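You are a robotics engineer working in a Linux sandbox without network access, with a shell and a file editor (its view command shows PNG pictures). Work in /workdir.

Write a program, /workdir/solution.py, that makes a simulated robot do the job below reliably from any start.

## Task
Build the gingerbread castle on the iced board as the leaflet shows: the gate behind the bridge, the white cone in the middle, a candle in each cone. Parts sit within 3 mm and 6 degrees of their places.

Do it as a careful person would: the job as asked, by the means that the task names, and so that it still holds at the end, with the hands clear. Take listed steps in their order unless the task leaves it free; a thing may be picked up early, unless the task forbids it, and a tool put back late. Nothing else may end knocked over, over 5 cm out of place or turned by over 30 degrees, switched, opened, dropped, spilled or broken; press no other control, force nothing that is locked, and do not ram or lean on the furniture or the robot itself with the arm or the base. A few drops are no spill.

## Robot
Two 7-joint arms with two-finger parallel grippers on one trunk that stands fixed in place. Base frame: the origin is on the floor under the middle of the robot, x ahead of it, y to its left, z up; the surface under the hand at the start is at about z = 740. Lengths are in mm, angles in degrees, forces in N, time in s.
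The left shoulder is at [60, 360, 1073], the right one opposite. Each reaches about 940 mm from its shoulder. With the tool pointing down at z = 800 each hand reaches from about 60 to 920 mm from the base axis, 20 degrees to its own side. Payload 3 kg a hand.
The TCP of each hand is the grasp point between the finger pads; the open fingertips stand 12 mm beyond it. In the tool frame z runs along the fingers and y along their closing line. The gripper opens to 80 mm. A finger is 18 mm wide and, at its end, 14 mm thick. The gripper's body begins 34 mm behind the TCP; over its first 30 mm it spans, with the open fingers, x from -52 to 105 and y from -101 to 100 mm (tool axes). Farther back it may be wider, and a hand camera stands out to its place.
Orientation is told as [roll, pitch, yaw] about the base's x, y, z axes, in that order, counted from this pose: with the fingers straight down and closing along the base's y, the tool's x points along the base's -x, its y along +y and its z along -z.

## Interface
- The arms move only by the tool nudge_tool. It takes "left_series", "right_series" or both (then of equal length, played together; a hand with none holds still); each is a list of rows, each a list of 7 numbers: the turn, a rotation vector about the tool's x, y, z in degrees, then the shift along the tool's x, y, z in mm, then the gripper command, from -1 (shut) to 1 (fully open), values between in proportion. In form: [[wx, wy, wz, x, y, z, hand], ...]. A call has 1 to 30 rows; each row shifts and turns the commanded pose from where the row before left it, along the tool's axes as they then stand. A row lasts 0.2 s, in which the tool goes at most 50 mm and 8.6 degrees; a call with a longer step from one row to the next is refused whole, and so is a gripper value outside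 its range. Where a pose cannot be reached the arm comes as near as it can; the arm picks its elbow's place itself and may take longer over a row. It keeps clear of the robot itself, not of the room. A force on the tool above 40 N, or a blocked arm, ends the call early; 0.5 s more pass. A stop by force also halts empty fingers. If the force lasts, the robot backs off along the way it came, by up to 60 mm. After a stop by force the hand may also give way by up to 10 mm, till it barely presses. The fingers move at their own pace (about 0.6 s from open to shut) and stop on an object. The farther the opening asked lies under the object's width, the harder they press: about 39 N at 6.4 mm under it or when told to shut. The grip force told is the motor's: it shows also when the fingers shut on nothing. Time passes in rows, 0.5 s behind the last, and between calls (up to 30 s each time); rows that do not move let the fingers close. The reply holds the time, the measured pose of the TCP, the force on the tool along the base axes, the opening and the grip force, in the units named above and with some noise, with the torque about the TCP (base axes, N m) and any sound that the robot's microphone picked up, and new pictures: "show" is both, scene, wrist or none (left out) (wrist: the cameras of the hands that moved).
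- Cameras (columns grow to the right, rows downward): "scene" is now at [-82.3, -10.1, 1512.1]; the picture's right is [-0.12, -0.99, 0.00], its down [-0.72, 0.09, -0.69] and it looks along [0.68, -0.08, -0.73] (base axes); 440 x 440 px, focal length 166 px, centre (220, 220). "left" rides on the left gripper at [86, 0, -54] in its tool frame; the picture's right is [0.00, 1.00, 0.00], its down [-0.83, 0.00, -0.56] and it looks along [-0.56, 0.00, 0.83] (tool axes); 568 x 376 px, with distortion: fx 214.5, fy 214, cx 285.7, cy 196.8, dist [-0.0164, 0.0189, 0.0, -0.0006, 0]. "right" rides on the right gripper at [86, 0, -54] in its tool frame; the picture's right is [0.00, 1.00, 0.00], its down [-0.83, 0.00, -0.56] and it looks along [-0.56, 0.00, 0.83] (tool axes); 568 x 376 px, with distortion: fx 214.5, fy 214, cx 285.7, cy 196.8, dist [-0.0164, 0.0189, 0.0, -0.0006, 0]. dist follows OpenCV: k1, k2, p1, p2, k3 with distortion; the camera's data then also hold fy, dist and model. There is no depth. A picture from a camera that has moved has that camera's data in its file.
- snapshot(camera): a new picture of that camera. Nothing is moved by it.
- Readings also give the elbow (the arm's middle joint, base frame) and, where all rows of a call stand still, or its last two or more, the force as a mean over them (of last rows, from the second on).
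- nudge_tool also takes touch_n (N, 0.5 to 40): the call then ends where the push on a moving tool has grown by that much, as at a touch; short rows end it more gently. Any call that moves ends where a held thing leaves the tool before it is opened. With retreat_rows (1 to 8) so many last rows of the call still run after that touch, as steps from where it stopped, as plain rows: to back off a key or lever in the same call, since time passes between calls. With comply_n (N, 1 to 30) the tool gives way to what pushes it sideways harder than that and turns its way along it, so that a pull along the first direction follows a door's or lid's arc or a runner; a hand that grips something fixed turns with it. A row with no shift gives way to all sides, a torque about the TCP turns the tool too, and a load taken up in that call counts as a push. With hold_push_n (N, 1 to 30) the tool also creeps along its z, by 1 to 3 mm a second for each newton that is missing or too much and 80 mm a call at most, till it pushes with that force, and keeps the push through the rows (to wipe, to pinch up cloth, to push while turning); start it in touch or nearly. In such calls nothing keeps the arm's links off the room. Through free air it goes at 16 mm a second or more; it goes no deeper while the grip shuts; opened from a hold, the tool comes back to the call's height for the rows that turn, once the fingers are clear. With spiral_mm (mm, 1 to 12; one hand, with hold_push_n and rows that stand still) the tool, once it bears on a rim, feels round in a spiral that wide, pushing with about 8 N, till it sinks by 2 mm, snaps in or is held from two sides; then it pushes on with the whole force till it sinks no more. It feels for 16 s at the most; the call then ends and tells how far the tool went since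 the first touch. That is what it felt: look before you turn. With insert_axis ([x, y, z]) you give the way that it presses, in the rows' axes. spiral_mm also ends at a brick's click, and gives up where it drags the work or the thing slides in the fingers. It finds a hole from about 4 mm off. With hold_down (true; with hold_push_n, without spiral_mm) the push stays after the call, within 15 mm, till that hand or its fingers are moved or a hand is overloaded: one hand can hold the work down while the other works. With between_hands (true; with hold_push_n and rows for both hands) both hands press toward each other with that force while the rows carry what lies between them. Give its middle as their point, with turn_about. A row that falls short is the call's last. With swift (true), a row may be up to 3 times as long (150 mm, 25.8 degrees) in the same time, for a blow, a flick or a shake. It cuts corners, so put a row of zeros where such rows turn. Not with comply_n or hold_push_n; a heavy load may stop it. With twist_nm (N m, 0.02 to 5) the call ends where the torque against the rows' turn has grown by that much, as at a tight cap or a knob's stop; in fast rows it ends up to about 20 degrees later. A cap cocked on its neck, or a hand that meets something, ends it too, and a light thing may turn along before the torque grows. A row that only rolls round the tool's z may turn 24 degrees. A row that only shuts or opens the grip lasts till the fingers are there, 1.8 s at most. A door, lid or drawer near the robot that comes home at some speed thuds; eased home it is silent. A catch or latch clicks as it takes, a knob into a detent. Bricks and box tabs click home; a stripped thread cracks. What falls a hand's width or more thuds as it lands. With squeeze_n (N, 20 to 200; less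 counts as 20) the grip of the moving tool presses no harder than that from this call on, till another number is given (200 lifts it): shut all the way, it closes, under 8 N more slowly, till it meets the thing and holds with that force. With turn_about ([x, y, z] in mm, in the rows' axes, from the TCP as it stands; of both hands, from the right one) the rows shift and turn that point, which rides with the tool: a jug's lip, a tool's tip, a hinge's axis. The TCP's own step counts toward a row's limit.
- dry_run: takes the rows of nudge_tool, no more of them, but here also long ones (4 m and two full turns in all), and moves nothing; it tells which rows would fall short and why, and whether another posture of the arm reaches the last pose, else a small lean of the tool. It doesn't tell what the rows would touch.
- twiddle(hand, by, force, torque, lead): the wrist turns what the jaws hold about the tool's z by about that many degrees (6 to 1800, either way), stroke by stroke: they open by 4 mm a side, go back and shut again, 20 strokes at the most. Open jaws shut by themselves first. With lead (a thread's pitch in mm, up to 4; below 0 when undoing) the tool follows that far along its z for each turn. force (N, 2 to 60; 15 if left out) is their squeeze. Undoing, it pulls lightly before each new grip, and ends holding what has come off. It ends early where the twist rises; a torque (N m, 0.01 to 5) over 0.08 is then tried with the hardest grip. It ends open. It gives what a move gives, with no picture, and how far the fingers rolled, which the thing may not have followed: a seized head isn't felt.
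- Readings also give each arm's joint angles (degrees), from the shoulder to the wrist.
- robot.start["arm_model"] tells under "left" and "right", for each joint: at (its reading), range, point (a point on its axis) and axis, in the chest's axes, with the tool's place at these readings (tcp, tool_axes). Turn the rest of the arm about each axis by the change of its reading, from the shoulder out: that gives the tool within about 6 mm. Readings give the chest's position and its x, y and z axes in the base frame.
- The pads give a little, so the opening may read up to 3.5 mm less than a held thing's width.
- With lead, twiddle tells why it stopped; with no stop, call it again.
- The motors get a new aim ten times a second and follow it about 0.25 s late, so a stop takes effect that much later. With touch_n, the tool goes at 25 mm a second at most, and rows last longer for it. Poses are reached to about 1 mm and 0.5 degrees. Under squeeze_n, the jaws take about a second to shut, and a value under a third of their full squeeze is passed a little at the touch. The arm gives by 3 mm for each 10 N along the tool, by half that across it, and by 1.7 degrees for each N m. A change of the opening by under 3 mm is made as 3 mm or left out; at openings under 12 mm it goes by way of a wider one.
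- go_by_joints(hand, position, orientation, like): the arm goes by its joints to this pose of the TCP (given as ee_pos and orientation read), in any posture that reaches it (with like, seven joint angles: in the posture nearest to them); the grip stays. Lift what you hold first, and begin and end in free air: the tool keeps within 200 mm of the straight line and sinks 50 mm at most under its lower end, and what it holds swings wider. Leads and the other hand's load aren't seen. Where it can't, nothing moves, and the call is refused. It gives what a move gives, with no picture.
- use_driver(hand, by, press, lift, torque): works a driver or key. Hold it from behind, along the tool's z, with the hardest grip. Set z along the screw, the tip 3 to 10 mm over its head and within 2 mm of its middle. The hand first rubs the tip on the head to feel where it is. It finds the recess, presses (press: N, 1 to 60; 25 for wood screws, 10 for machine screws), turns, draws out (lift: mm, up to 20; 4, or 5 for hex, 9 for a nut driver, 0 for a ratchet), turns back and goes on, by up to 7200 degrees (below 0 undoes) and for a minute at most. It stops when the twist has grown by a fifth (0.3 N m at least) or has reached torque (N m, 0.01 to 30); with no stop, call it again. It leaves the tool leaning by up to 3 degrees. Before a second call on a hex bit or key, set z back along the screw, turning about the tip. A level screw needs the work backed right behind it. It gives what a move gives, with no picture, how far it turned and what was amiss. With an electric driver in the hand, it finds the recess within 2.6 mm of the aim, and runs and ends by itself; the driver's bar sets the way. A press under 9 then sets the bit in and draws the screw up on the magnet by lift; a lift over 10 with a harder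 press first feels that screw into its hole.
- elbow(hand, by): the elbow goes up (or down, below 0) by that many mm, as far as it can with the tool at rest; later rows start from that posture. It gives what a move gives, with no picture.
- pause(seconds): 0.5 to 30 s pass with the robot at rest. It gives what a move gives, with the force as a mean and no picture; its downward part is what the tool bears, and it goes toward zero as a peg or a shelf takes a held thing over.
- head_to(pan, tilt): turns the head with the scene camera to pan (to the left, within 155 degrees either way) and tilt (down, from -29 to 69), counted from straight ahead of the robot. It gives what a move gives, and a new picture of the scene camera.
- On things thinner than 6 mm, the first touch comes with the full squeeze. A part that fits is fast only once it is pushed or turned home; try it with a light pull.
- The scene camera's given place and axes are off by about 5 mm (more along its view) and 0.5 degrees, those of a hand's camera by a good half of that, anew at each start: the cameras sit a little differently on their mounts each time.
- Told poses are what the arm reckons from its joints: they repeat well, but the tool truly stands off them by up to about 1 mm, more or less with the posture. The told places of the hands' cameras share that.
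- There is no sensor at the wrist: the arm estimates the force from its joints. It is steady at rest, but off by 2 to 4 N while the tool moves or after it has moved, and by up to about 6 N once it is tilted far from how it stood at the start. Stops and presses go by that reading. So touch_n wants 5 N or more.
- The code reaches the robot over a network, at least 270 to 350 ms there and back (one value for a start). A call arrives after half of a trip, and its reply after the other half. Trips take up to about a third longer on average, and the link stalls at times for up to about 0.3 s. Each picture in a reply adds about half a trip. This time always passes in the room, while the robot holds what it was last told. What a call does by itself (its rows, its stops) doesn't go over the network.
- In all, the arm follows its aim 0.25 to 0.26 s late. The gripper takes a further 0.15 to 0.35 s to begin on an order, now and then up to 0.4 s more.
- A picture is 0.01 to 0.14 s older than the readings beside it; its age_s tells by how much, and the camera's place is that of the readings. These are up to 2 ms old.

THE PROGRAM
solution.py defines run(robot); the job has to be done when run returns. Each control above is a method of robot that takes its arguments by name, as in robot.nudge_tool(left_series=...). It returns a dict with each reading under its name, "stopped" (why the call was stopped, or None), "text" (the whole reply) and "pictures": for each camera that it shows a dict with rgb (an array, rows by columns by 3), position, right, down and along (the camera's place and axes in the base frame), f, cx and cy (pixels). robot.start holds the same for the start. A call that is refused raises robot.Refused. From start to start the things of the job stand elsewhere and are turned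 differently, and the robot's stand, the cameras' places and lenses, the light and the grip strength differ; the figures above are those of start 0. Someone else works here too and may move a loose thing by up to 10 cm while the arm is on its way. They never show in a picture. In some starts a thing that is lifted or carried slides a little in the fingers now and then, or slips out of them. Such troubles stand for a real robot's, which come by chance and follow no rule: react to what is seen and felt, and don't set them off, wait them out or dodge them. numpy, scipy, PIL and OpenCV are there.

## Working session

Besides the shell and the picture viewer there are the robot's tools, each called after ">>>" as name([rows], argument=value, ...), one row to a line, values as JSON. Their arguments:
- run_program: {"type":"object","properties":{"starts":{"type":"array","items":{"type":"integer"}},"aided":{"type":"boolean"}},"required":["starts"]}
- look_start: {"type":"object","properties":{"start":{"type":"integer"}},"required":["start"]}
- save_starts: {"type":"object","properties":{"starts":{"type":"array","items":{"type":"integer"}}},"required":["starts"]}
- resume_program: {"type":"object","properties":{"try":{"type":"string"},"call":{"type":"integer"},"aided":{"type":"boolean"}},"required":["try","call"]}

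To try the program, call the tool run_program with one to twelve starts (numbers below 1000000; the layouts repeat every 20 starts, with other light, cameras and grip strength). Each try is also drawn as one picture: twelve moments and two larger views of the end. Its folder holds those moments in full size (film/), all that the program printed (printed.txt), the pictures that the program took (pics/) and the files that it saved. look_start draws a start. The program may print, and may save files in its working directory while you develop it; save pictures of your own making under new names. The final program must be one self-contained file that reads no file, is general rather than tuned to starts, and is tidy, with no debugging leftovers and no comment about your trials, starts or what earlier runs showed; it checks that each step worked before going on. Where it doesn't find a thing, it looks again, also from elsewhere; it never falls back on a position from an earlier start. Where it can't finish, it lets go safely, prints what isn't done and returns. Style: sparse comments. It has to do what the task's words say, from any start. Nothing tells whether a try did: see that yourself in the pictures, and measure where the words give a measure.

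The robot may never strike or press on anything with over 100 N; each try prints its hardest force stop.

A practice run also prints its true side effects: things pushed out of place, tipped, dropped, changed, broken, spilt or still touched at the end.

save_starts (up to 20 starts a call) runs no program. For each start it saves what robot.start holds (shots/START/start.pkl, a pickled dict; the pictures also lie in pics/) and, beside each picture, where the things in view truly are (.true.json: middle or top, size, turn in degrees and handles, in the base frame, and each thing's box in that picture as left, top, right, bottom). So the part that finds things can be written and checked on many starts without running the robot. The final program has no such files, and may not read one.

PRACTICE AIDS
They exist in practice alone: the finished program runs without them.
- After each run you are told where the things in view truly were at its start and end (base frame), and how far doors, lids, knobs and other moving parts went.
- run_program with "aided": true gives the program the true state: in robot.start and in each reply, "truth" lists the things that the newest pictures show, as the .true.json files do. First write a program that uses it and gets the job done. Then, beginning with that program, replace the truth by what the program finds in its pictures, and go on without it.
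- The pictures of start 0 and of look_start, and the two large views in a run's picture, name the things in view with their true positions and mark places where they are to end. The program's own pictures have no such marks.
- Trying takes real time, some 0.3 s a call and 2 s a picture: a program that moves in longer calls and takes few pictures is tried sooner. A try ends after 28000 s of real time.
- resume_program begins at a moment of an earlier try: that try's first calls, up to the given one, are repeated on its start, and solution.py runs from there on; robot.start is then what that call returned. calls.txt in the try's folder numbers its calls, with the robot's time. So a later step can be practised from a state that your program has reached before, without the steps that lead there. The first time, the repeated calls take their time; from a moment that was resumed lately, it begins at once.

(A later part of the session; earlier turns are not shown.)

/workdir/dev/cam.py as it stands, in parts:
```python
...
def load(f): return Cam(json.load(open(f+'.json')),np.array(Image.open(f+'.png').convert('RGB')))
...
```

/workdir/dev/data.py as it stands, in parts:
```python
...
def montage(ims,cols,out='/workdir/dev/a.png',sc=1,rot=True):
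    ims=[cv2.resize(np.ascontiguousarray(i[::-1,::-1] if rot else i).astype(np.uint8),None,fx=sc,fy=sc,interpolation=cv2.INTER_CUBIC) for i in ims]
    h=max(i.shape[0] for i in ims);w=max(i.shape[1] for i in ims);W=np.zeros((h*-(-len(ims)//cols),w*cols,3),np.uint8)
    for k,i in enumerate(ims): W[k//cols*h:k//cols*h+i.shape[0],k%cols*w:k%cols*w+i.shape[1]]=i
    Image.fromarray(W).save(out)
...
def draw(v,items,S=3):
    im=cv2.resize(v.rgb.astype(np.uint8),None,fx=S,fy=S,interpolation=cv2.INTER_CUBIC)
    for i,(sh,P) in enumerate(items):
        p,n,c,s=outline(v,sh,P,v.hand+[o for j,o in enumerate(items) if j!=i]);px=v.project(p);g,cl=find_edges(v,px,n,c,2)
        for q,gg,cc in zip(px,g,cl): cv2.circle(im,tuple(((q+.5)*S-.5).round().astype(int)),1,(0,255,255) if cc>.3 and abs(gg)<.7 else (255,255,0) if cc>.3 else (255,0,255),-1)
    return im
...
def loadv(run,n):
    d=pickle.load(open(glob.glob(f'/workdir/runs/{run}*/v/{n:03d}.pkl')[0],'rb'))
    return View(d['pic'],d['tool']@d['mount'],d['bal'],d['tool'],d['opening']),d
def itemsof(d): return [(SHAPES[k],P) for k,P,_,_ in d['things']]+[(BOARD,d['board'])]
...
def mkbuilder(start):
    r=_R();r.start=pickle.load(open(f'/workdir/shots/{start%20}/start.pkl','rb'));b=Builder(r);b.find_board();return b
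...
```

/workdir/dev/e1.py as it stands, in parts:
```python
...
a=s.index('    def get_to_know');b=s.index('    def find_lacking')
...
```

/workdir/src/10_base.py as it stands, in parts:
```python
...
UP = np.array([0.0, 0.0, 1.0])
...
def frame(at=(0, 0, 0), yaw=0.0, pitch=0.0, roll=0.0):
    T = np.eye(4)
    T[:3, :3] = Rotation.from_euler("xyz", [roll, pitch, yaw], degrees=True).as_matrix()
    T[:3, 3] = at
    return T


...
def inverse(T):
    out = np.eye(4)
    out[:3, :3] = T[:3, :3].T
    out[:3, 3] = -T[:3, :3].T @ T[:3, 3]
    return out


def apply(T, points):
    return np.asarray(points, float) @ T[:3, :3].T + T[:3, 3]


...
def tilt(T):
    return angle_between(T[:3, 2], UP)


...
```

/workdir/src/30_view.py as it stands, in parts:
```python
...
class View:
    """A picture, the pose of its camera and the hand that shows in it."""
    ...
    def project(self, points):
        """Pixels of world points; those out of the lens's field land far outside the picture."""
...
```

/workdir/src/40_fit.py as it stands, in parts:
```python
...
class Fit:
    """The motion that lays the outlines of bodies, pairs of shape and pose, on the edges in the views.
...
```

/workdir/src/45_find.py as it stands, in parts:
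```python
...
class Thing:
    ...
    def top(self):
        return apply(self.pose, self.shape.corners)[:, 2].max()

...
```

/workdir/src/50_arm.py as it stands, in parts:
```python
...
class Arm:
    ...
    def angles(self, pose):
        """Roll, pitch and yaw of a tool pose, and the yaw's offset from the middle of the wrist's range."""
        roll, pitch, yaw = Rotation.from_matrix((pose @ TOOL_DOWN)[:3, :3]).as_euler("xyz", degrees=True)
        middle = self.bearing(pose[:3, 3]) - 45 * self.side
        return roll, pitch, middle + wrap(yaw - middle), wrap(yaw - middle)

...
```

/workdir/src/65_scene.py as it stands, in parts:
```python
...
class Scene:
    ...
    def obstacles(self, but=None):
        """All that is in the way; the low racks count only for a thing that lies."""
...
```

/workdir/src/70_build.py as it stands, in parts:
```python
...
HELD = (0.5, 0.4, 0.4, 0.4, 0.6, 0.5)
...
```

```bash
cd /workdir; cat src/50_arm.py; sed -n 1,90p src/60_plan.py; nproc; free -g
```

```text
# ---------------------------------------------------------------- arms

class Arm:
    SQUEEZE = 20
    STRAIN = 100

    def __init__(self, robot, name):
        self.robot, self.name, self.side = robot, name, SIDE[name]
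        self.shoulder = np.array([60.0, 360.0 * self.side, 1073.0])
        self.room = self.load = self.hold = None
        self.note(robot.start)
        self.asked = self.opening
        self.mount = inverse(self.tool) @ told_pose(robot.start["pictures"][name])
        self.balance = NEUTRAL

    def note(self, reply):
        roll, pitch, yaw = reply[self.name + "_orientation"]
        self.tool = frame(reply[self.name + "_ee_pos"], yaw, pitch, roll) @ TOOL_DOWN
        self.opening = reply[self.name + "_opening"]
        self.joints = np.array(reply[self.name + "_joint angles"])
        if self.load:
            self.load.pose = self.tool @ self.hold

    @property
    def home(self):
        return tool_pose(self.room.home(self.side))

    @property
    def parked(self):
        return np.linalg.norm((self.tool - self.home)[:3, 3]) < 10

    def bearing(self, point):
        return heading(point - self.shoulder)

    def angles(self, pose):
        """Roll, pitch and yaw of a tool pose, and the yaw's offset from the middle of the wrist's range."""
        roll, pitch, yaw = Rotation.from_matrix((pose @ TOOL_DOWN)[:3, :3]).as_euler("xyz", degrees=True)
        middle = self.bearing(pose[:3, 3]) - 45 * self.side
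        return roll, pitch, middle + wrap(yaw - middle), wrap(yaw - middle)

    def stretch(self, pose):
        axis = pose[:3, 2]
        flange = pose[:3, 3] - 207 * axis - self.shoulder
        return np.linalg.norm(flange - 88 * unit(flange - axis * (flange @ axis)))

    def effort(self, pose):
        """How awkward a tool pose is, also when raised; infinite if out of reach or too near the room or other arm."""
        stretch = max(self.stretch(pose), self.stretch(at_height(pose, CRUISE)))
        lean = 180 - tilt(pose)
        if stretch > 722 or self.stretch(pose) < 240 or lean > 58:
            return np.inf
        turn, gap = abs(self.angles(pose)[3]), self.room.gap(pose)
        wrist = pose[:3, 3] - 207 * pose[:3, 2]
        if turn > 152 or gap < 8 or np.linalg.norm((wrist - self.room.home(-self.side))[:2]) < 125:
            return np.inf
        reach = max(0, stretch - 680) / 5 + self.STRAIN * (stretch > 703)
        return 1.5 * (lean / 10) ** 2 + reach + (turn / 100) ** 4 + max(0, 30 - gap) / 8

    def between(self, start, goal, pace, turn=8.0):
        """Poses on the way from start to goal; at a brisk pace they ease in and out."""
        a, b = (np.r_[p[:3, 3], self.angles(p)[:3]] for p in (start, goal))
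        n = int(np.ceil(max(np.linalg.norm((b - a)[:3]) / pace, np.abs(b - a)[3:].sum() / turn, 1e-3)))
        steps = np.r_[0.4, np.ones(n), 0.4] if 10 < pace < 100 else np.ones(n)
        return [frame(x[:3], x[5], x[4], x[3]) @ TOOL_DOWN for x in a + np.outer(np.cumsum(steps) / steps.sum(), b - a)]

    def rows(self, path, *paces):
        poses = [self.tool]
        for goal in path:
            poses += self.between(poses[-1], goal, *paces)
        steps = [untwist(inverse(a) @ b).tolist() for a, b in zip(poses, poses[1:])]
        return [[*step[3:], *step[:3], self.grip] for step in steps]

    @property
    def grip(self):
        return float(np.clip(self.asked / 40 - 1, -1, 1))

    def send(self, rows, **options):
        try:
            reply = self.robot.nudge_tool(**{self.name + "_series": rows}, squeeze_n=self.SQUEEZE, **options)
        except self.robot.Refused as refusal:
            raise Trouble(f"a move was refused: {refusal}")
        self.note(reply)
        if self.load and self.opening < 2.5:
            raise Trouble(f"the {self.load.kind} has slipped out of the hand")
        return reply

    def straighten(self):
        """Takes back the sideways swing that the elbow gathers as the hand turns; the hand stays."""
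        swing = self.joints[2] + 6 * self.side
        if abs(swing) > 12:
            roll, pitch, yaw, _ = self.angles(self.tool)
            like = self.joints + swing * np.array([1.0, 0, -1.1, 0, 0, 0, 0])
            with contextlib.suppress(self.robot.Refused):
                self.note(self.robot.go_by_joints(hand=self.name, position=self.tool[:3, 3].tolist(),
                                                  orientation=[roll, pitch, wrap(yaw)], like=like.tolist()))

    def can_follow(self, path):
        rows = self.rows(path, 400, 100)
        try:
            return "every row is in reach" in self.robot.dry_run(**{self.name + "_series": rows})["text"]
        except self.robot.Refused:
            return False

    def move(self, *path, pace=45):
        rows = self.rows(path, pace)
        for i in range(0, len(rows), 30):
            stopped = self.send(rows[i:i + 30])["stopped"]
            if stopped:
                raise Trouble(f"the {self.name} arm was stopped: {stopped}")
        miss = untwist(inverse(self.tool) @ path[-1])
        if np.linalg.norm(miss[:3]) > 8 or np.linalg.norm(miss[3:]) > 3:
            raise Trouble(f"the {self.name} arm fell short")

    def feel(self, *path, pace=2, force=6):
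        """Moves slowly and tells whether a touch ended the move."""
        rows = self.rows(path, pace, 2)
        return any(self.send(rows[i:i + 30], touch_n=force)["stopped"] for i in range(0, len(rows), 30))

    def reach(self, *path):
        """Moves slowly and tells whether it got there. It tries twice, as the force reading can feign a touch."""
        return any(not self.feel(*way, pace=5, force=8) or np.linalg.norm((self.tool - way[-1])[:3, 3]) < 2.5
                   for way in (path, path[-1:]))

    def set_opening(self, opening):
        self.asked = opening
        self.send([[0, 0, 0, 0, 0, 0, self.grip]])

    def look(self):
        picture = self.send([[0, 0, 0, 0, 0, 0, self.grip]], show="wrist")["pictures"][self.name]
        return View(picture, self.tool @ self.mount, self.balance, self.tool, self.opening)


# ---------------------------------------------------------------- planning

PITCHES = (0, 10, -10, 20, -20, 30, -30, 42, -42, 52, -52)
SIDE_PITCHES = (-75, -90, -108, 108)


@dataclasses.dataclass
class Handling:
    """How a kind of part is gripped and set in."""
    count: int
    width: float
    heights: tuple
    symmetry: int
    entry: float
    before: float
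    after: float
    yaws: tuple = (0,)
    offsets: tuple = (0,)
    lean: float = 52
    slack: float = 0
    socket: float = 0
    pushes: tuple = (6, 8)
    play: tuple = (2, 2, 2, 5, 5, 3)
    perch: int = 16
    leeway: float = 2.5
    good: float = 0.8
    sideways: tuple = ((), (), 0)

    @property
    def thin(self):
        return self.width < 10

    def tools(self, heights, pitches, offsets):
        return [tool_pose((0, 0, height), yaw) @ frame((offset, 0, 0), pitch=pitch)
                for height, pitch, yaw, offset in itertools.product(heights, pitches, self.yaws, offsets)]

    def grasps(self):
        return self.tools(self.heights, [pitch for pitch in PITCHES if abs(pitch) <= self.lean], self.offsets)

    def side_grasps(self):
        """The grasps on a lying part; the first ones leave its top free."""
        heights, pitches, out = self.sideways
        return [tool for pitch in pitches for tool in self.tools(heights, [pitch], [-np.sign(pitch) * out])]

    def turns(self):
        return [frame(yaw=360 * k / self.symmetry) for k in range(self.symmetry)]


PANEL = dict(width=6, heights=(46,), symmetry=2, entry=87, before=28, after=15, lean=30, slack=34, socket=18,
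             play=(2, 0.7, 1.5, 0.7, 1.5, 0.7))
CONE = dict(width=32, heights=(18, 21.2), symmetry=24, entry=8, before=45, after=44, sideways=((12,), (76, -62), 6))
PARTS = {
    "keep": Handling(1, 48, (83,), 4, 6, 70, 62, sideways=((16, 36), SIDE_PITCHES, 14)),
    "tower": Handling(4, 36, (63,), 1, 6, 58, 50, yaws=(0, 90, 180, 270), sideways=((13, 25), SIDE_PITCHES, 9)),
    "wall": Handling(3, **PANEL),
    "gate": Handling(1, **PANEL),
    "bridge": Handling(1, 30, (18, 21.2), 2, 6, 48, 37, yaws=(90,), offsets=(0, 6, -6, 10, -10), slack=4,
                       pushes=(5, 5)),
    "pink cone": Handling(4, **CONE),
    "white cone": Handling(1, **CONE),
    "candle": Handling(5, 6, (33,), 24, 14, 24, 20, socket=13, play=(1.5, 1.5, 0.5, 5, 5, 3), perch=0, leeway=6.5,
                       good=0.5, sideways=((3, 10, 22, 36, 50), (-90, 90), 13.5)),
}


class Place:
    """Where a part belongs in the castle's frame, and the places that carry it."""

    def __init__(self, step, kind, at, yaw=0, on=()):
        self.step, self.kind, self.pose, self.on = step, kind, frame(at, yaw), on
        self.thing, self.close_ups, self.redone = None, [], 0


def leaflet():
    floor = -UP * POCKET_DEPTH
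    keep = Place(1, "keep", floor)
    towers = [Place(2, "tower", at + floor, 90 * k) for k, at in enumerate(CORNERS)]
    panels = [Place(3, "wall" if k else "gate", (CORNERS[k] + CORNERS[k - 3]) / 2, 90 * k, (towers[k], towers[k - 3]))
              for k in range(4)]
    cones = [Place(5, "pink cone", t.pose[:3, 3] + UP * 85, on=(t,)) for t in towers]
    cones.append(Place(5, "white cone", floor + UP * 105, on=(keep,)))
    candles = [Place(6, "candle", c.pose[:3, 3] + UP * 36, on=(c,)) for c in cones]
    return [keep, *towers, *panels, Place(4, "bridge", BRIDGE_AT + floor), *cones, *candles]


2
               total        used        free      shared  buff/cache   available
Mem:               3           0           3           0           0           3
Swap:              0           0           0
```

```bash
cd /workdir; sed -n 463,530p runs/043_start117/log.txt | cut -c1-190; python3 dev/ih.py 043 | grep candle
```

```text
      fit candle [ 0.2  1.2 -0.  -0.   0.   0. ] q0.54 n80 T(d[-1.9 78.7  0. ] yaw-89 tilt5)
      fit candle [-0.1  1.1 -0.  -0.2 -0.   0. ] q0.54 n80 T(d[-1.7 78.9  0. ] yaw-89 tilt5)
    GRIP candle tilt 0.0
    feel False err [-0.7 -0.4  0.1] [ 0.  -0.2  0.1] F [-1.0, 0.6, -0.1]
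  look 129 right [ 586.  -514.3  776.8] [ -0.  -10.1  29.9] open 23.8 t=976 elb [ 266. -468. 1303.]
      fit candle [-0.  -0.2 -0.   0.  -0.  -0. ] q0.53 n80 T(d[-1.8 79.1 -0. ] yaw-89 tilt5)
      fit candle [-0.9 -0.2 -0.  -0.  -0.  -0. ] q0.52 n80 T(d[-1.1 79.5 -0. ] yaw-89 tilt5)
      fit candle [-0.6 -0.3  0.  -0.3 -0.4 -0. ] q0.52 n80 T(d[-1.2 79.5 -0. ] yaw-89 tilt5)
TROUBLE harness 4 call 488
  look 130 right [ 487.8 -484.7  953.9] [ -0.1  -4.7 -16. ] open 80.0 t=987 elb [  95. -363. 1398.]
  look 131 right [ 583.4 -518.8  959.5] [ 0.  20.1 43.8] open 80.0 t=992 elb [ 209. -402. 1361.]
  look 132 right [ 578.1 -472.   954.7] [  0.1  10.  -76.2] open 80.0 t=997 elb [ 181. -392. 1374.]
  search 0.5s [('candle', 587, -514, 743, 0, 0)] unsure []
PLAN 17 candle right direct cost 3.4 grasp 1 [10. 45.] [ 10.  127.4] short 0.0 0.2s
  look 133 right [ 584.  -436.1  832.4] [ 0.  10.  44.8] open 24.0 t=1005 elb [ 252. -408. 1333.]
      fit candle [ 0.  -0.2 -0.   0.   0.   0. ] q0.50 n79 T(d[1.  1.2 0. ] yaw-89 tilt6)
      fit candle [ 0.4 -0.3 -0.   0.   0.   0. ] q0.50 n79 T(d[0.8 1.  0. ] yaw-89 tilt6)
      fit candle [ 0.3 -0.1 -0.   0.2 -0.   0. ] q0.49 n79 T(d[0.8 1.  0. ] yaw-89 tilt6)
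    GRIP candle tilt 0.0
    feel False err [0.8 0.5 0.2] [ 0.1  0.  -0.3] F [-1.0, 2.0, 0.7]
  look 134 right [ 584.6 -435.7  777.3] [-0.  10.  45.3] open 24.0 t=1010 elb [ 284. -415. 1304.]
      fit candle [-0.  -0.2 -0.   0.  -0.  -0. ] q0.50 n80 T(d[0.9 1.4 0. ] yaw-89 tilt6)
      fit candle [-0.3 -0.2  0.   0.  -0.  -0. ] q0.49 n80 T(d[ 1.2  1.6 -0. ] yaw-89 tilt6)
      fit candle [-0.5 -0.2  0.  -0.1 -0.5 -0. ] q0.50 n80 T(d[ 1.4  1.9 -0. ] yaw-89 tilt6)
  look 135 right [ 799.2 -142.9  999. ] [  0.1  10.1 127.4] open 6.0 t=1021 elb [ 333. -291. 1239.]
      fit candle [-0.  0.  0.  0.  0. -0.] q0.56 n40 T(d[-1.7  1.6  0.3] yaw-7 tilt5)
      fit board [-0.2  0.5  0.6 -0.1 -0.  -0.1] q0.58 n914 T(d[-0.5 -0.1 -0.6] yaw-83 tilt0)
      fit pink cone [ 0.5  0.3  0.   0.   0.  -0. ] q0.52 n112 T(d[ 0.2  0.1 -0.1] yaw-111 tilt0)
    feel False err [ 0.2 -0.3  1.3] [-0.   0.1 -0. ] F [-1.4, 1.9, 1.6]
  look 136 right [ 800.9 -142.9  933.3] [  0.1  10.1 127.4] open 6.0 t=1026 elb [ 343. -291. 1221.]
      fit candle [ 0. -0.  0.  0.  0. -0.] q0.55 n40 T(d[-1.4  1.6 -0. ] yaw-6 tilt5)
      fit board [ 0.1  0.1  0.6 -0.  -0.   0. ] q0.56 n750 T(d[-0.6 -0.1 -0.6] yaw-83 tilt0)
      fit pink cone [ 0.6  0.3  0.  -0.  -0.  -0. ] q0.63 n124 T(d[ 0.2  0.  -0.3] yaw-111 tilt0)
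    feel False err [-0.1 -0.6  0.2] [-0.   0.1 -0.1] F [0.6, 1.5, 1.7]
    near err [-0.4  0.2 -0. ] [ 0.2 -0.3  0. ]
    stop right stopped in row 6 (right hand): touch [] [-0.4, -0.5, 0.6] t=1031 [ 801.1 -141.6  920.5] open 6.0
    feel True err [ 0.8  0.7 15.1] [-0.2  0.1  0.5] F [-0.4, -0.5, 0.6]
    stop right stopped in row 5 (right hand): touch [] [0.1, 1.5, -0.7] t=1033 [ 800.3 -142.4  920.3] open 6.0
    feel True err [ 0.  -0.1 14.9] [0.2 0.2 0. ] F [0.1, 1.5, -0.7]
  look 137 right [ 799.6 -143.   932.7] [  0.2   9.9 127.4] open 6.0 t=1035 elb [ 343. -291. 1221.]
      fit candle [ 0. -0.  0. -0.  0.  0.] q0.57 n40 T(d[-1.1  1.7 -0.4] yaw-6 tilt6)
      fit board [ 0.2 -0.1  0.7 -0.  -0.  -0. ] q0.57 n761 T(d[-0.5  0.2 -0.7] yaw-83 tilt0)
      fit pink cone [ 0.5  0.3  0.  -0.  -0.  -0. ] q0.65 n124 T(d[ 0.3  0.4 -0.3] yaw-110 tilt0)
    feel False err [-0.4 -0.1 -0.3] [ 0.2  0.2 -0. ] F [0.2, 0.2, -0.9]
    near err [0.2 0.1 0.3] [-0.1 -0.1 -0.1]
    stop right stopped in row 6 (right hand): touch [] [-1.4, 1.3, 0.1] t=1040 [ 800.6 -142.4  920.3] open 6.0
    feel True err [ 0.4  0.3 14.8] [-0.1 -0.1 -0.1] F [-1.4, 1.3, 0.1]
    stop right stopped in row 5 (right hand): touch [] [0.6, 0.5, -0.2] t=1042 [ 800.1 -142.4  920.1] open 6.0
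    feel True err [-0.1  0.3 14.6] [ 0.2  0.2 -0. ] F [0.6, 0.5, -0.2]
  look 138 right [ 800.1 -142.4  999.6] [  0.2   9.9 127.4] open 6.0 t=1048 elb [ 334. -291. 1236.]
      fit candle [-0. -0.  0. -0. -0. -0.] q0.53 n40 T(d[-1.6  2.1 -0.3] yaw-6 tilt6)
      fit board [-0.2  0.1  0.4 -0.  -0.  -0.1] q0.57 n917 T(d[-0.6 -0.1 -0.4] yaw-83 tilt0)
      fit pink cone [ 0.6  0.3  0.   0.  -0.  -0. ] q0.52 n112 T(d[0.2 0.2 0.1] yaw-110 tilt0)
    feel False err [-0.3  0.4  0.4] [0.1 0.1 0.4] F [0.0, 1.0, -1.1]
  look 139 right [ 800.1 -142.   933.3] [  0.3   9.8 126.8] open 6.0 t=1053 elb [ 343. -291. 1220.]
      fit candle [-0. -0.  0. -0. -0. -0.] q0.55 n40 T(d[-1.6  1.7 -0. ] yaw-7 tilt6)
      fit board [-0.1 -0.1  0.8 -0.  -0.   0. ] q0.57 n760 T(d[-0.4 -0.1 -0.8] yaw-83 tilt0)
      fit pink cone [ 0.6  0.3  0.  -0.  -0.  -0. ] q0.63 n125 T(d[ 0.3  0.1 -0.4] yaw-110 tilt0)
    feel False err [-0.3  0.1 -0.5] [ 0.2  0.2 -0.1] F [-0.4, -0.4, 1.3]
    near err [ 0.7 -1.1  0.7] [ 0.2  0.1 -0.1]
    stop right stopped in row 6 (right hand): touch [] [-1.9, 0.6, 0.9] t=1058 [ 799.9 -142.6  920.4] open 6.0
    feel True err [ 0.7  0.6 14.8] [-0.2 -0.2 -0.1] F [-1.9, 0.6, 0.9]
    stop right stopped in row 6 (right hand): touch [] [-1.2, 0.4, 0.5] t=1060 [ 799.3 -142.4  920.4] open 6.0
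    feel True err [ 0.1  0.8 14.8] [ 0.2  0.2 -0.1] F [-1.2, 0.4, 0.5]
  look 140 right [ 798.  -143.1  932.7] [ -0.1  10.2 127.3] open 6.0 t=1062 elb [ 341. -292. 1225.]
      fit candle [ 0. -0.  0. -0.  0. -0.] q0.54 n40 T(d[-1.6  1.8 -0.4] yaw-6 tilt5)
      fit board [ 0.2  0.1  0.8 -0.  -0.   0. ] q0.56 n769 T(d[-0.5  0.1 -0.8] yaw-83 tilt0)
      fit pink cone [ 0.7  0.4  0.  -0.  -0.  -0. ] q0.66 n125 T(d[ 0.2  0.1 -0.4] yaw-110 tilt0)
043t101 111 candle 0.87 0.84 -0.03 -0.2 -0.0 0.4 0.4
043t101 121 candle 0.87 0.86 -0.01 -0.5 -0.1 0.3 0.2
043t101 136 candle 0.85 0.85 0.00 0.2 -0.1 0.6 0.6
043t101 146 candle 0.77 0.77 0.01 -0.1 -0.1 0.4 0.2
043t101 151 candle 0.85 0.85 0.00 -0.4 0.0 0.3 0.2
043t117 111 candle 0.81 0.85 0.04 0.2 -0.0 0.8 0.8
043t117 121 candle 0.71 0.86 0.16 0.7 -0.1 1.3 1.2
043t117 136 candle 0.55 0.58 0.03 0.1 -0.0 0.2 0.4
043t117 137 candle 0.58 0.56 -0.01 0.2 -0.0 0.3 0.3
043t117 139 candle 0.55 0.56 0.01 0.0 -0.0 0.4 0.4
043t117 140 candle 0.54 0.54 0.00 0.3 -0.0 0.4 0.5
043t117 141 candle 0.56 0.55 -0.01 0.1 -0.0 0.4 0.3
043t117 143 candle 0.58 0.59 0.02 0.2 -0.0 0.3 0.5
043t117 144 candle 0.53 0.54 0.00 0.0 -0.0 0.4 0.2
043t117 146 candle 0.58 0.58 -0.00 -0.2 0.0 0.4 0.1
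043t117 147 candle 0.54 0.57 0.03 0.5 0.0 -0.0 0.9
043t117 148 candle 0.58 0.61 0.03 0.4 0.0 0.1 0.8
043t117 150 candle 0.58 0.58 -0.00 0.4 0.0 0.2 0.5
043t117 151 candle 0.52 0.52 0.01 -0.1 0.0 0.4 0.2
043t117 153 candle 0.56 0.54 -0.01 -0.2 0.0 0.5 0.0
043t117 154 candle 0.56 0.58 0.02 0.3 0.0 0.2 0.7
043t117 156 candle 0.51 0.51 0.00 0.3 -0.1 0.2 0.6
043t117 157 candle 0.50 0.50 -0.01 0.3 -0.1 0.0 0.6
043t117 158 candle 0.56 0.56 -0.01 0.2 0.1 0.5 0.2
043t117 159 candle 0.48 0.50 0.02 0.2 -0.1 0.3 0.5
043t117 160 candle 0.49 0.52 0.04 0.2 -0.1 0.4 0.5
043t117 161 candle 0.56 0.57 0.02 0.3 0.0 0.2 0.5
043t117 162 candle 0.49 0.51 0.02 0.4 -0.1 0.2 0.7
043t117 163 candle 0.53 0.51 -0.02 0.2 -0.0 0.3 0.5
043t117 164 candle 0.51 0.50 -0.01 0.3 -0.1 0.2 0.5
043t117 165 candle 0.55 0.57 0.02 0.1 0.0 0.2 0.4
043t117 166 candle 0.47 0.51 0.04 0.3 -0.1 0.1 0.5
043t117 167 candle 0.51 0.52 0.01 0.3 -0.1 0.1 0.6
043t117 168 candle 0.50 0.53 0.03 0.3 -0.1 0.4 0.4
043t117 169 candle 0.57 0.56 -0.00 0.3 0.1 0.3 0.5
043t117 170 candle 0.50 0.52 0.02 0.3 -0.1 -0.1 0.6
043t117 171 candle 0.50 0.54 0.04 0.3 -0.0 0.2 0.6
043t117 172 candle 0.58 0.57 -0.01 0.3 0.0 0.3 0.5
043t117 173 candle 0.53 0.55 0.02 0.3 -0.1 -0.3 0.5
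043t117 174 candle 0.52 0.51 -0.01 0.3 -0.1 0.2 0.6
043t117 204 candle 0.86 0.86 -0.01 0.3 -0.0 0.4 0.7
043t117 209 candle 0.69 0.73 0.04 1.2 -0.0 1.2 1.8
```

```bash
cd /workdir; cat > dev/q1.py <<'E'
exec(open('/workdir/dev/data.py').read())
ims=[]
for n in (121,136,134):
    v,d=loadv('043_start117',n)
    im=draw(v,itemsof(d),5)
    L=[t for t in d['things'] if t[3]] or [t for t in d['things'] if t[0]=='candle' and t[2] is None]
    P=min(L,key=lambda t:np.linalg.norm((t[1]-d['tool'])[:3,3]))[1]
    c=(v.project(apply(P,[[0,0,20]]))[0]*5).astype(int)
    raw=cv2.resize(v.rgb.astype(np.uint8),None,fx=5,fy=5,interpolation=cv2.INTER_CUBIC)
    for i in (raw,im): ims.append(i[max(0,c[1]-350):c[1]+350,c[0]-120:c[0]+120])
montage(ims,6)
E
python3 dev/q1.py
```

```text
(no output)
```

View /workdir/dev/a.png

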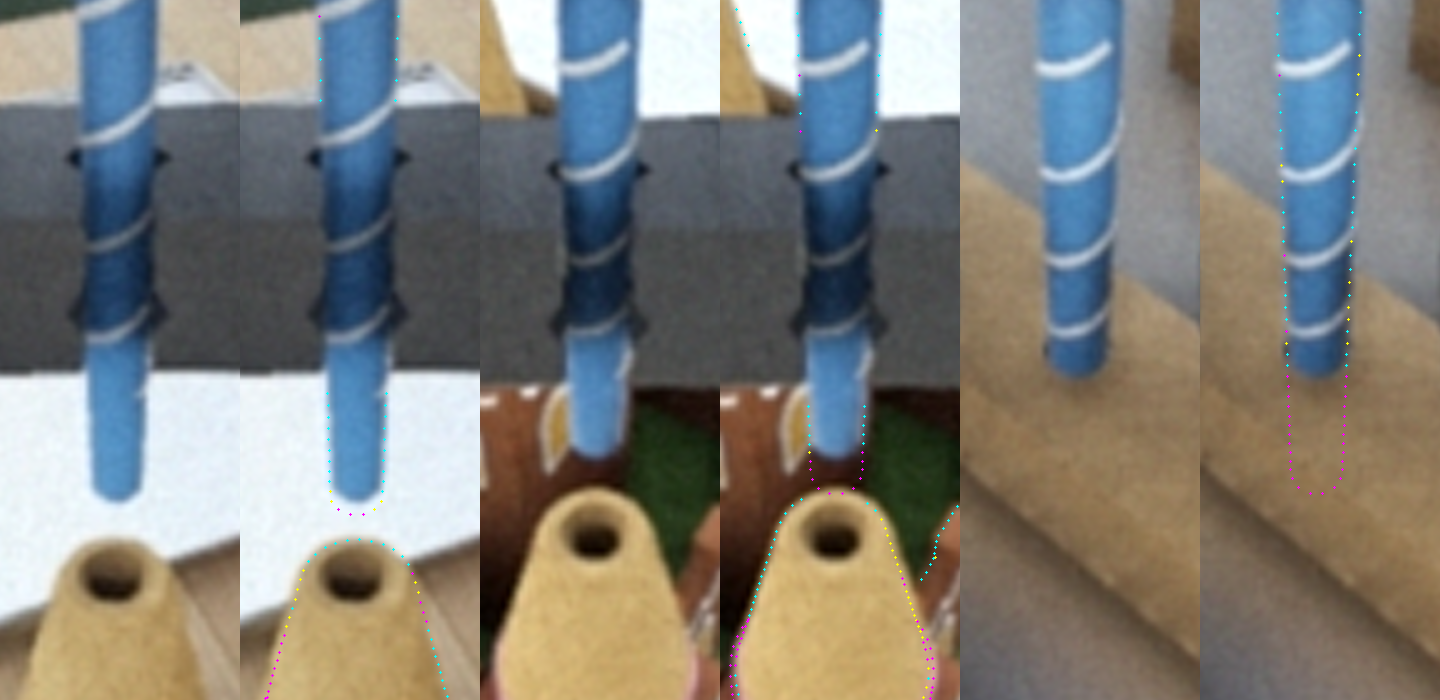

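```bash
cd /workdir; cat > dev/ih2.py <<'E'
exec(open('/workdir/dev/data.py').read())
import os
k,n=map(int,os.environ.get('PART','0 1').split())
runs=[r.split('/')[-1] for p in sys.argv[1:] for r in sorted(glob.glob(f'/workdir/runs/{p}*'))][k::n]
for run in runs:
    b=mkbuilder(int(run.split('start')[-1]));last=None
    for f in sorted(glob.glob(f'/workdir/runs/{run}/v/*.pkl')):
        d=pickle.load(open(f,'rb'))
        L=[i for i,t in enumerate(d['things']) if t[3] and t[0]=='candle']
        if not L or d['tool'][2,3]>965: continue
        b.board=d['board'];b.trays=d.get('trays',[]);b.things=[Thing(k,P) for k,P,_,_ in d['things']];t=b.things[L[0]]
        v=View(d['pic'],d['tool']@d['mount'],d['bal'],d['tool'],d['opening']);arm=[a for a in b.arms if a.name==d['arm']][0]
        yaw=arm.angles(d['tool'])[2]
        about=frame(d['tool'][:3,3],yaw);top=frame(apply(t.pose,UP*56),yaw)
        def fa(sw,sig,re_): return Fit([v],[(t.shape,top@frame(pitch=sw)@inverse(top)@t.pose)],sig,b.obstacles(t),re_,about)
        f0=fa(0,HELD,(3,2));fs=[fa(s,HELD,(3,2)) for s in (-6,-4.5,-3,3,4.5,6)]
        f1=max(fs,key=lambda f:f.share)
        e=(inverse(about)@f1.pose-inverse(about)@t.pose)[:3,3]
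        tr=[x for x in d.get('truth') or [] if 'candle' in x['name'] and np.linalg.norm(np.array(x['centre'])-t.middle)<15]
        T=''
        if tr: T='T mid %s tilt %g'%((np.array(tr[0]['centre'])-t.middle)@about[:3,:3],tr[0]['tilt'])
        print(run[:3]+run[-4:],f[-7:-4],'p%d'%arm.angles(d['tool'])[1],'%.2f %.2f %.2f'%(f0.share,f1.share,f1.share-f0.share),'foot %.1f %.1f %.1f'%tuple(e),'%.1f'%tilt(inverse(t.pose)@f1.pose),' '.join('%.2f'%f.share for f in fs),T,flush=True)
E
python3 dev/ih2.py 043 042
```

```text
043t101 111 p0 0.87 0.75 -0.12 foot 2.8 -0.1 0.1 3.0 0.71 0.72 0.75 0.69 0.64 0.61 T mid [-0.35  0.34  0.69] tilt 0
043t101 121 p-10 0.87 0.77 -0.10 foot 2.8 -0.1 0.1 3.0 0.74 0.74 0.77 0.75 0.72 0.69 T mid [-1.48  0.21  0.27] tilt 0
043t101 136 p9 0.85 0.73 -0.12 foot 2.8 -0.1 0.1 3.0 0.68 0.71 0.73 0.67 0.64 0.59 T mid [-0.08 -0.1   0.17] tilt 1
043t101 146 p9 0.77 0.67 -0.10 foot 2.9 -0.1 0.1 3.0 0.60 0.62 0.67 0.63 0.60 0.57 
043t101 151 p9 0.85 0.71 -0.14 foot 2.9 -0.1 0.1 3.0 0.66 0.68 0.71 0.68 0.63 0.57 
043t117 111 p-9 0.81 0.82 0.01 foot 2.8 -0.1 -0.0 2.9 0.73 0.76 0.82 0.71 0.69 0.67 T mid [-0.01  0.03  0.08] tilt 0
043t117 121 p0 0.71 0.82 0.12 foot 2.7 -0.1 -0.0 2.9 0.69 0.70 0.82 0.66 0.62 0.62 T mid [ 0.04 -0.19  0.39] tilt 0
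043t117 136 p10 0.55 0.79 0.24 foot 5.6 0.0 0.3 5.9 0.79 0.72 0.64 0.51 0.46 0.44 T mid [2.14 0.16 0.  ] tilt 5
043t117 137 p9 0.58 0.81 0.24 foot 5.7 -0.0 0.3 5.9 0.81 0.72 0.65 0.49 0.45 0.43 T mid [ 2.02 -0.15 -0.39] tilt 6
043t117 139 p9 0.55 0.79 0.24 foot 5.7 0.0 0.3 5.9 0.79 0.70 0.61 0.51 0.46 0.44 T mid [2.31 0.25 0.01] tilt 6
043t117 140 p10 0.54 0.82 0.28 foot 5.7 0.0 0.3 5.9 0.82 0.72 0.63 0.48 0.43 0.42 T mid [ 2.37  0.14 -0.4 ] tilt 5
043t117 141 p9 0.56 0.80 0.24 foot 5.7 0.0 0.3 5.9 0.80 0.72 0.62 0.49 0.47 0.45 T mid [ 2.37 -0.17  0.31] tilt 6
043t117 143 p9 0.58 0.79 0.21 foot 5.7 -0.0 0.3 5.9 0.79 0.69 0.65 0.53 0.45 0.42 T mid [2.49 0.02 0.11] tilt 6
043t117 144 p10 0.53 0.81 0.27 foot 5.7 0.0 0.2 5.9 0.81 0.71 0.64 0.53 0.47 0.44 T mid [2.22 0.41 0.1 ] tilt 5
043t117 146 p10 0.58 0.78 0.20 foot 5.7 0.0 0.3 5.9 0.78 0.68 0.62 0.53 0.49 0.47 T mid [ 1.9  -0.51 -0.4 ] tilt 6
043t117 147 p10 0.54 0.83 0.29 foot 5.7 -0.1 0.3 5.9 0.83 0.69 0.64 0.48 0.43 0.42 T mid [ 2.25 -0.2  -0.19] tilt 6
043t117 148 p10 0.58 0.82 0.24 foot 5.7 -0.0 0.3 5.9 0.82 0.71 0.66 0.52 0.48 0.46 T mid [ 1.71  0.09 -0.29] tilt 6
043t117 150 p9 0.58 0.80 0.22 foot 5.8 0.0 0.3 6.0 0.80 0.68 0.62 0.51 0.43 0.43 T mid [ 2.5   0.47 -0.19] tilt 6
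043t117 151 p9 0.52 0.75 0.24 foot 5.8 -0.1 0.4 6.0 0.75 0.65 0.61 0.48 0.48 0.45 T mid [ 2.18  0.11 -0.49] tilt 6
043t117 153 p10 0.56 0.77 0.22 foot 5.9 -0.0 0.3 6.0 0.77 0.65 0.61 0.51 0.47 0.42 T mid [ 2.08 -0.42 -0.4 ] tilt 6
043t117 154 p10 0.56 0.79 0.22 foot 5.9 -0.0 0.3 6.0 0.79 0.68 0.63 0.49 0.46 0.46 T mid [2.   0.64 0.5 ] tilt 6
043t117 156 p10 0.51 0.78 0.28 foot 5.9 -0.1 0.3 6.0 0.78 0.63 0.57 0.42 0.40 0.42 T mid [2.31 0.   0.1 ] tilt 6
043t117 157 p9 0.50 0.76 0.26 foot 5.9 -0.1 0.4 6.0 0.76 0.64 0.57 0.40 0.39 0.39 T mid [ 1.68 -0.16  0.51] tilt 7
043t117 158 p10 0.56 0.79 0.22 foot 5.9 0.0 0.3 6.0 0.79 0.69 0.62 0.50 0.45 0.42 T mid [1.79 0.65 0.71] tilt 6
043t117 159 p10 0.48 0.76 0.28 foot 5.9 -0.1 0.3 6.0 0.76 0.64 0.58 0.42 0.40 0.40 T mid [2.03 0.12 0.6 ] tilt 6
043t117 160 p9 0.49 0.77 0.28 foot 5.9 -0.0 0.3 6.0 0.77 0.64 0.58 0.43 0.41 0.41 T mid [ 2.06 -0.19  0.51] tilt 6
043t117 161 p10 0.56 0.79 0.23 foot 5.9 0.0 0.3 6.0 0.79 0.68 0.64 0.48 0.45 0.44 T mid [ 1.95 -0.47 -0.4 ] tilt 6
043t117 162 p10 0.49 0.75 0.27 foot 5.9 -0.1 0.3 6.0 0.75 0.62 0.56 0.46 0.40 0.39 T mid [2.03 0.29 0.5 ] tilt 6
043t117 163 p9 0.53 0.78 0.25 foot 5.9 -0.1 0.4 6.0 0.78 0.65 0.58 0.46 0.43 0.41 T mid [ 2.25  0.01 -0.19] tilt 6
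043t117 164 p10 0.51 0.76 0.25 foot 5.9 -0.1 0.3 6.0 0.76 0.63 0.58 0.46 0.42 0.42 T mid [ 2.23 -0.23 -0.3 ] tilt 6
043t117 165 p9 0.55 0.78 0.22 foot 5.9 0.0 0.4 6.0 0.78 0.66 0.63 0.49 0.44 0.44 T mid [ 1.95 -0.14  0.31] tilt 7
043t117 166 p10 0.47 0.77 0.30 foot 5.9 -0.1 0.3 6.0 0.77 0.62 0.57 0.40 0.38 0.38 T mid [2.09 0.62 0.5 ] tilt 6
043t117 167 p9 0.51 0.72 0.21 foot 5.9 -0.1 0.3 6.0 0.72 0.62 0.55 0.44 0.43 0.42 T mid [ 2.04  0.51 -0.19] tilt 6
043t117 168 p9 0.50 0.78 0.28 foot 5.9 -0.1 0.4 6.0 0.78 0.65 0.57 0.42 0.38 0.38 T mid [ 1.76 -0.34 -0.09] tilt 6
043t117 169 p10 0.57 0.79 0.22 foot 5.9 0.0 0.3 6.0 0.79 0.69 0.64 0.49 0.44 0.43 T mid [1.61 0.01 0.1 ] tilt 6
043t117 170 p9 0.50 0.77 0.27 foot 5.9 -0.1 0.3 6.0 0.77 0.64 0.59 0.45 0.38 0.37 T mid [2.05 0.5  0.81] tilt 6
043t117 171 p9 0.50 0.76 0.26 foot 5.8 -0.1 0.3 6.0 0.76 0.61 0.57 0.44 0.41 0.38 T mid [ 1.7  -0.28  0.21] tilt 6
043t117 172 p10 0.58 0.80 0.22 foot 5.9 0.0 0.3 6.0 0.80 0.70 0.64 0.49 0.43 0.44 T mid [2.02 0.42 0.2 ] tilt 6
043t117 173 p9 0.53 0.79 0.26 foot 5.9 -0.1 0.3 6.0 0.79 0.66 0.60 0.48 0.43 0.41 T mid [1.69 0.13 0.71] tilt 6
043t117 174 p10 0.52 0.79 0.27 foot 5.9 -0.1 0.3 6.0 0.79 0.64 0.58 0.42 0.37 0.39 T mid [1.93 0.32 0.01] tilt 6
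043t117 204 p0 0.86 0.77 -0.09 foot 2.8 -0.0 0.0 3.0 0.71 0.74 0.77 0.70 0.67 0.66 
043t117 209 p0 0.69 0.74 0.05 foot 2.7 -0.0 0.0 2.9 0.66 0.66 0.74 0.60 0.58 0.58 
042t101 129 p0 0.78 0.70 -0.08 foot -2.9 -0.0 0.1 3.0 0.64 0.68 0.69 0.70 0.66 0.60 T mid [-2.01  0.1   0.44] tilt 0
042t101 139 p11 0.86 0.72 -0.14 foot 2.9 -0.1 0.1 3.0 0.67 0.69 0.72 0.69 0.63 0.56 T mid [0.18 0.37 0.21] tilt 2
042t101 149 p9 0.90 0.75 -0.14 foot 2.8 -0.1 0.1 3.0 0.68 0.72 0.75 0.73 0.69 0.63 T mid [-1.   -0.06  0.88] tilt 1
042t101 159 p0 0.78 0.86 0.08 foot -3.0 -0.0 0.1 3.1 0.65 0.70 0.72 0.86 0.83 0.76 
042t101 160 p0 0.79 0.86 0.08 foot -3.0 -0.0 0.1 3.0 0.69 0.71 0.76 0.86 0.82 0.75 
042t101 162 p0 0.76 0.85 0.08 foot -3.0 -0.0 0.1 3.1 0.65 0.69 0.70 0.85 0.83 0.78 
042t101 163 p0 0.79 0.86 0.08 foot -3.0 -0.0 0.1 3.1 0.66 0.70 0.73 0.86 0.84 0.77 
042t101 165 p0 0.76 0.85 0.09 foot -3.1 -0.0 0.1 3.1 0.65 0.68 0.70 0.85 0.83 0.75 
042t101 166 p0 0.78 0.86 0.08 foot -3.1 -0.0 0.1 3.1 0.64 0.68 0.71 0.86 0.84 0.79 
042t101 168 p0 0.77 0.85 0.08 foot -3.1 -0.0 0.1 3.1 0.63 0.66 0.70 0.85 0.84 0.76 
042t101 169 p0 0.76 0.85 0.09 foot -3.0 -0.0 0.1 3.1 0.64 0.67 0.70 0.85 0.84 0.75 
042t101 171 p0 0.76 0.85 0.09 foot -4.1 -0.0 0.3 4.4 0.63 0.67 0.70 0.85 0.85 0.77 
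042t101 172 p0 0.73 0.84 0.11 foot -3.1 -0.0 0.0 3.1 0.62 0.65 0.68 0.84 0.82 0.74 
042t101 174 p0 0.73 0.84 0.11 foot -3.1 -0.0 0.0 3.1 0.62 0.65 0.68 0.84 0.81 0.74 
042t101 175 p0 0.73 0.84 0.11 foot -3.1 -0.0 0.0 3.1 0.62 0.65 0.68 0.84 0.81 0.75 
042t101 177 p0 0.73 0.84 0.10 foot -3.1 -0.0 0.1 3.1 0.72 0.73 0.73 0.84 0.83 0.75 
042t101 178 p0 0.75 0.84 0.09 foot -4.1 -0.0 0.3 4.3 0.71 0.73 0.73 0.84 0.84 0.72 
042t101 179 p0 0.70 0.86 0.16 foot -3.1 -0.1 0.0 3.1 0.68 0.69 0.70 0.86 0.83 0.75 
042t101 180 p-4 0.84 0.76 -0.08 foot 2.9 0.0 0.1 3.0 0.75 0.75 0.76 0.72 0.69 0.65 
042t101 190 p-10 0.81 0.72 -0.09 foot 4.3 -0.0 0.1 4.5 0.66 0.72 0.72 0.71 0.68 0.64 
042t101 195 p-10 0.83 0.73 -0.10 foot -2.9 -0.0 0.1 3.0 0.69 0.71 0.71 0.73 0.70 0.68 
042t101 203 p0 0.85 0.79 -0.07 foot 2.9 0.0 0.1 3.0 0.72 0.74 0.79 0.68 0.63 0.61 
042t112 125 p0 0.70 0.79 0.08 foot 2.7 0.1 0.0 2.9 0.69 0.72 0.79 0.60 0.57 0.55 T mid [-0.06 -0.    1.22] tilt 0
042t112 135 p0 0.85 0.78 -0.06 foot 2.8 0.0 0.0 3.0 0.73 0.77 0.78 0.69 0.65 0.61 
042t112 145 p0 0.76 0.77 0.01 foot 2.8 0.1 0.1 2.9 0.69 0.70 0.77 0.67 0.65 0.62 T mid [ 0.27 -0.32 -0.66] tilt 1
042t112 155 p-10 0.81 0.78 -0.03 foot 2.9 0.1 0.1 3.0 0.71 0.73 0.78 0.72 0.69 0.63 T mid [ 0.21 -0.34 -0.25] tilt 0
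042t112 165 p-10 0.66 0.81 0.15 foot 4.4 0.0 0.2 4.5 0.77 0.81 0.72 0.58 0.56 0.54 
042t112 166 p-9 0.67 0.86 0.19 foot 4.4 0.0 0.2 4.5 0.81 0.86 0.78 0.60 0.58 0.54 
042t112 168 p-10 0.65 0.86 0.21 foot 4.4 -0.0 0.2 4.5 0.81 0.86 0.76 0.58 0.55 0.51 
042t112 169 p-6 0.80 0.72 -0.08 foot 2.9 0.1 0.1 3.0 0.66 0.70 0.72 0.64 0.60 0.58 
042t126 123 p0 0.82 0.69 -0.12 foot 2.9 0.0 0.1 3.0 0.67 0.69 0.69 0.66 0.62 0.59 T mid [-0.53  0.02  0.25] tilt 1
042t126 138 p-10 0.74 0.87 0.13 foot 2.8 -0.0 0.0 2.9 0.81 0.79 0.87 0.66 0.63 0.60 T mid [ 1.07 -0.22  0.56] tilt 0
042t126 148 p10 0.86 0.68 -0.17 foot 2.9 0.1 0.0 3.0 0.66 0.67 0.68 0.67 0.65 0.63 T mid [-0.64 -0.6   0.33] tilt 0
042t126 153 p-9 0.78 0.80 0.02 foot 2.8 0.0 0.0 2.9 0.72 0.73 0.80 0.70 0.68 0.65 
042t126 163 p0 0.76 0.73 -0.03 foot 2.9 0.0 0.0 3.0 0.72 0.71 0.73 0.66 0.64 0.59 
```

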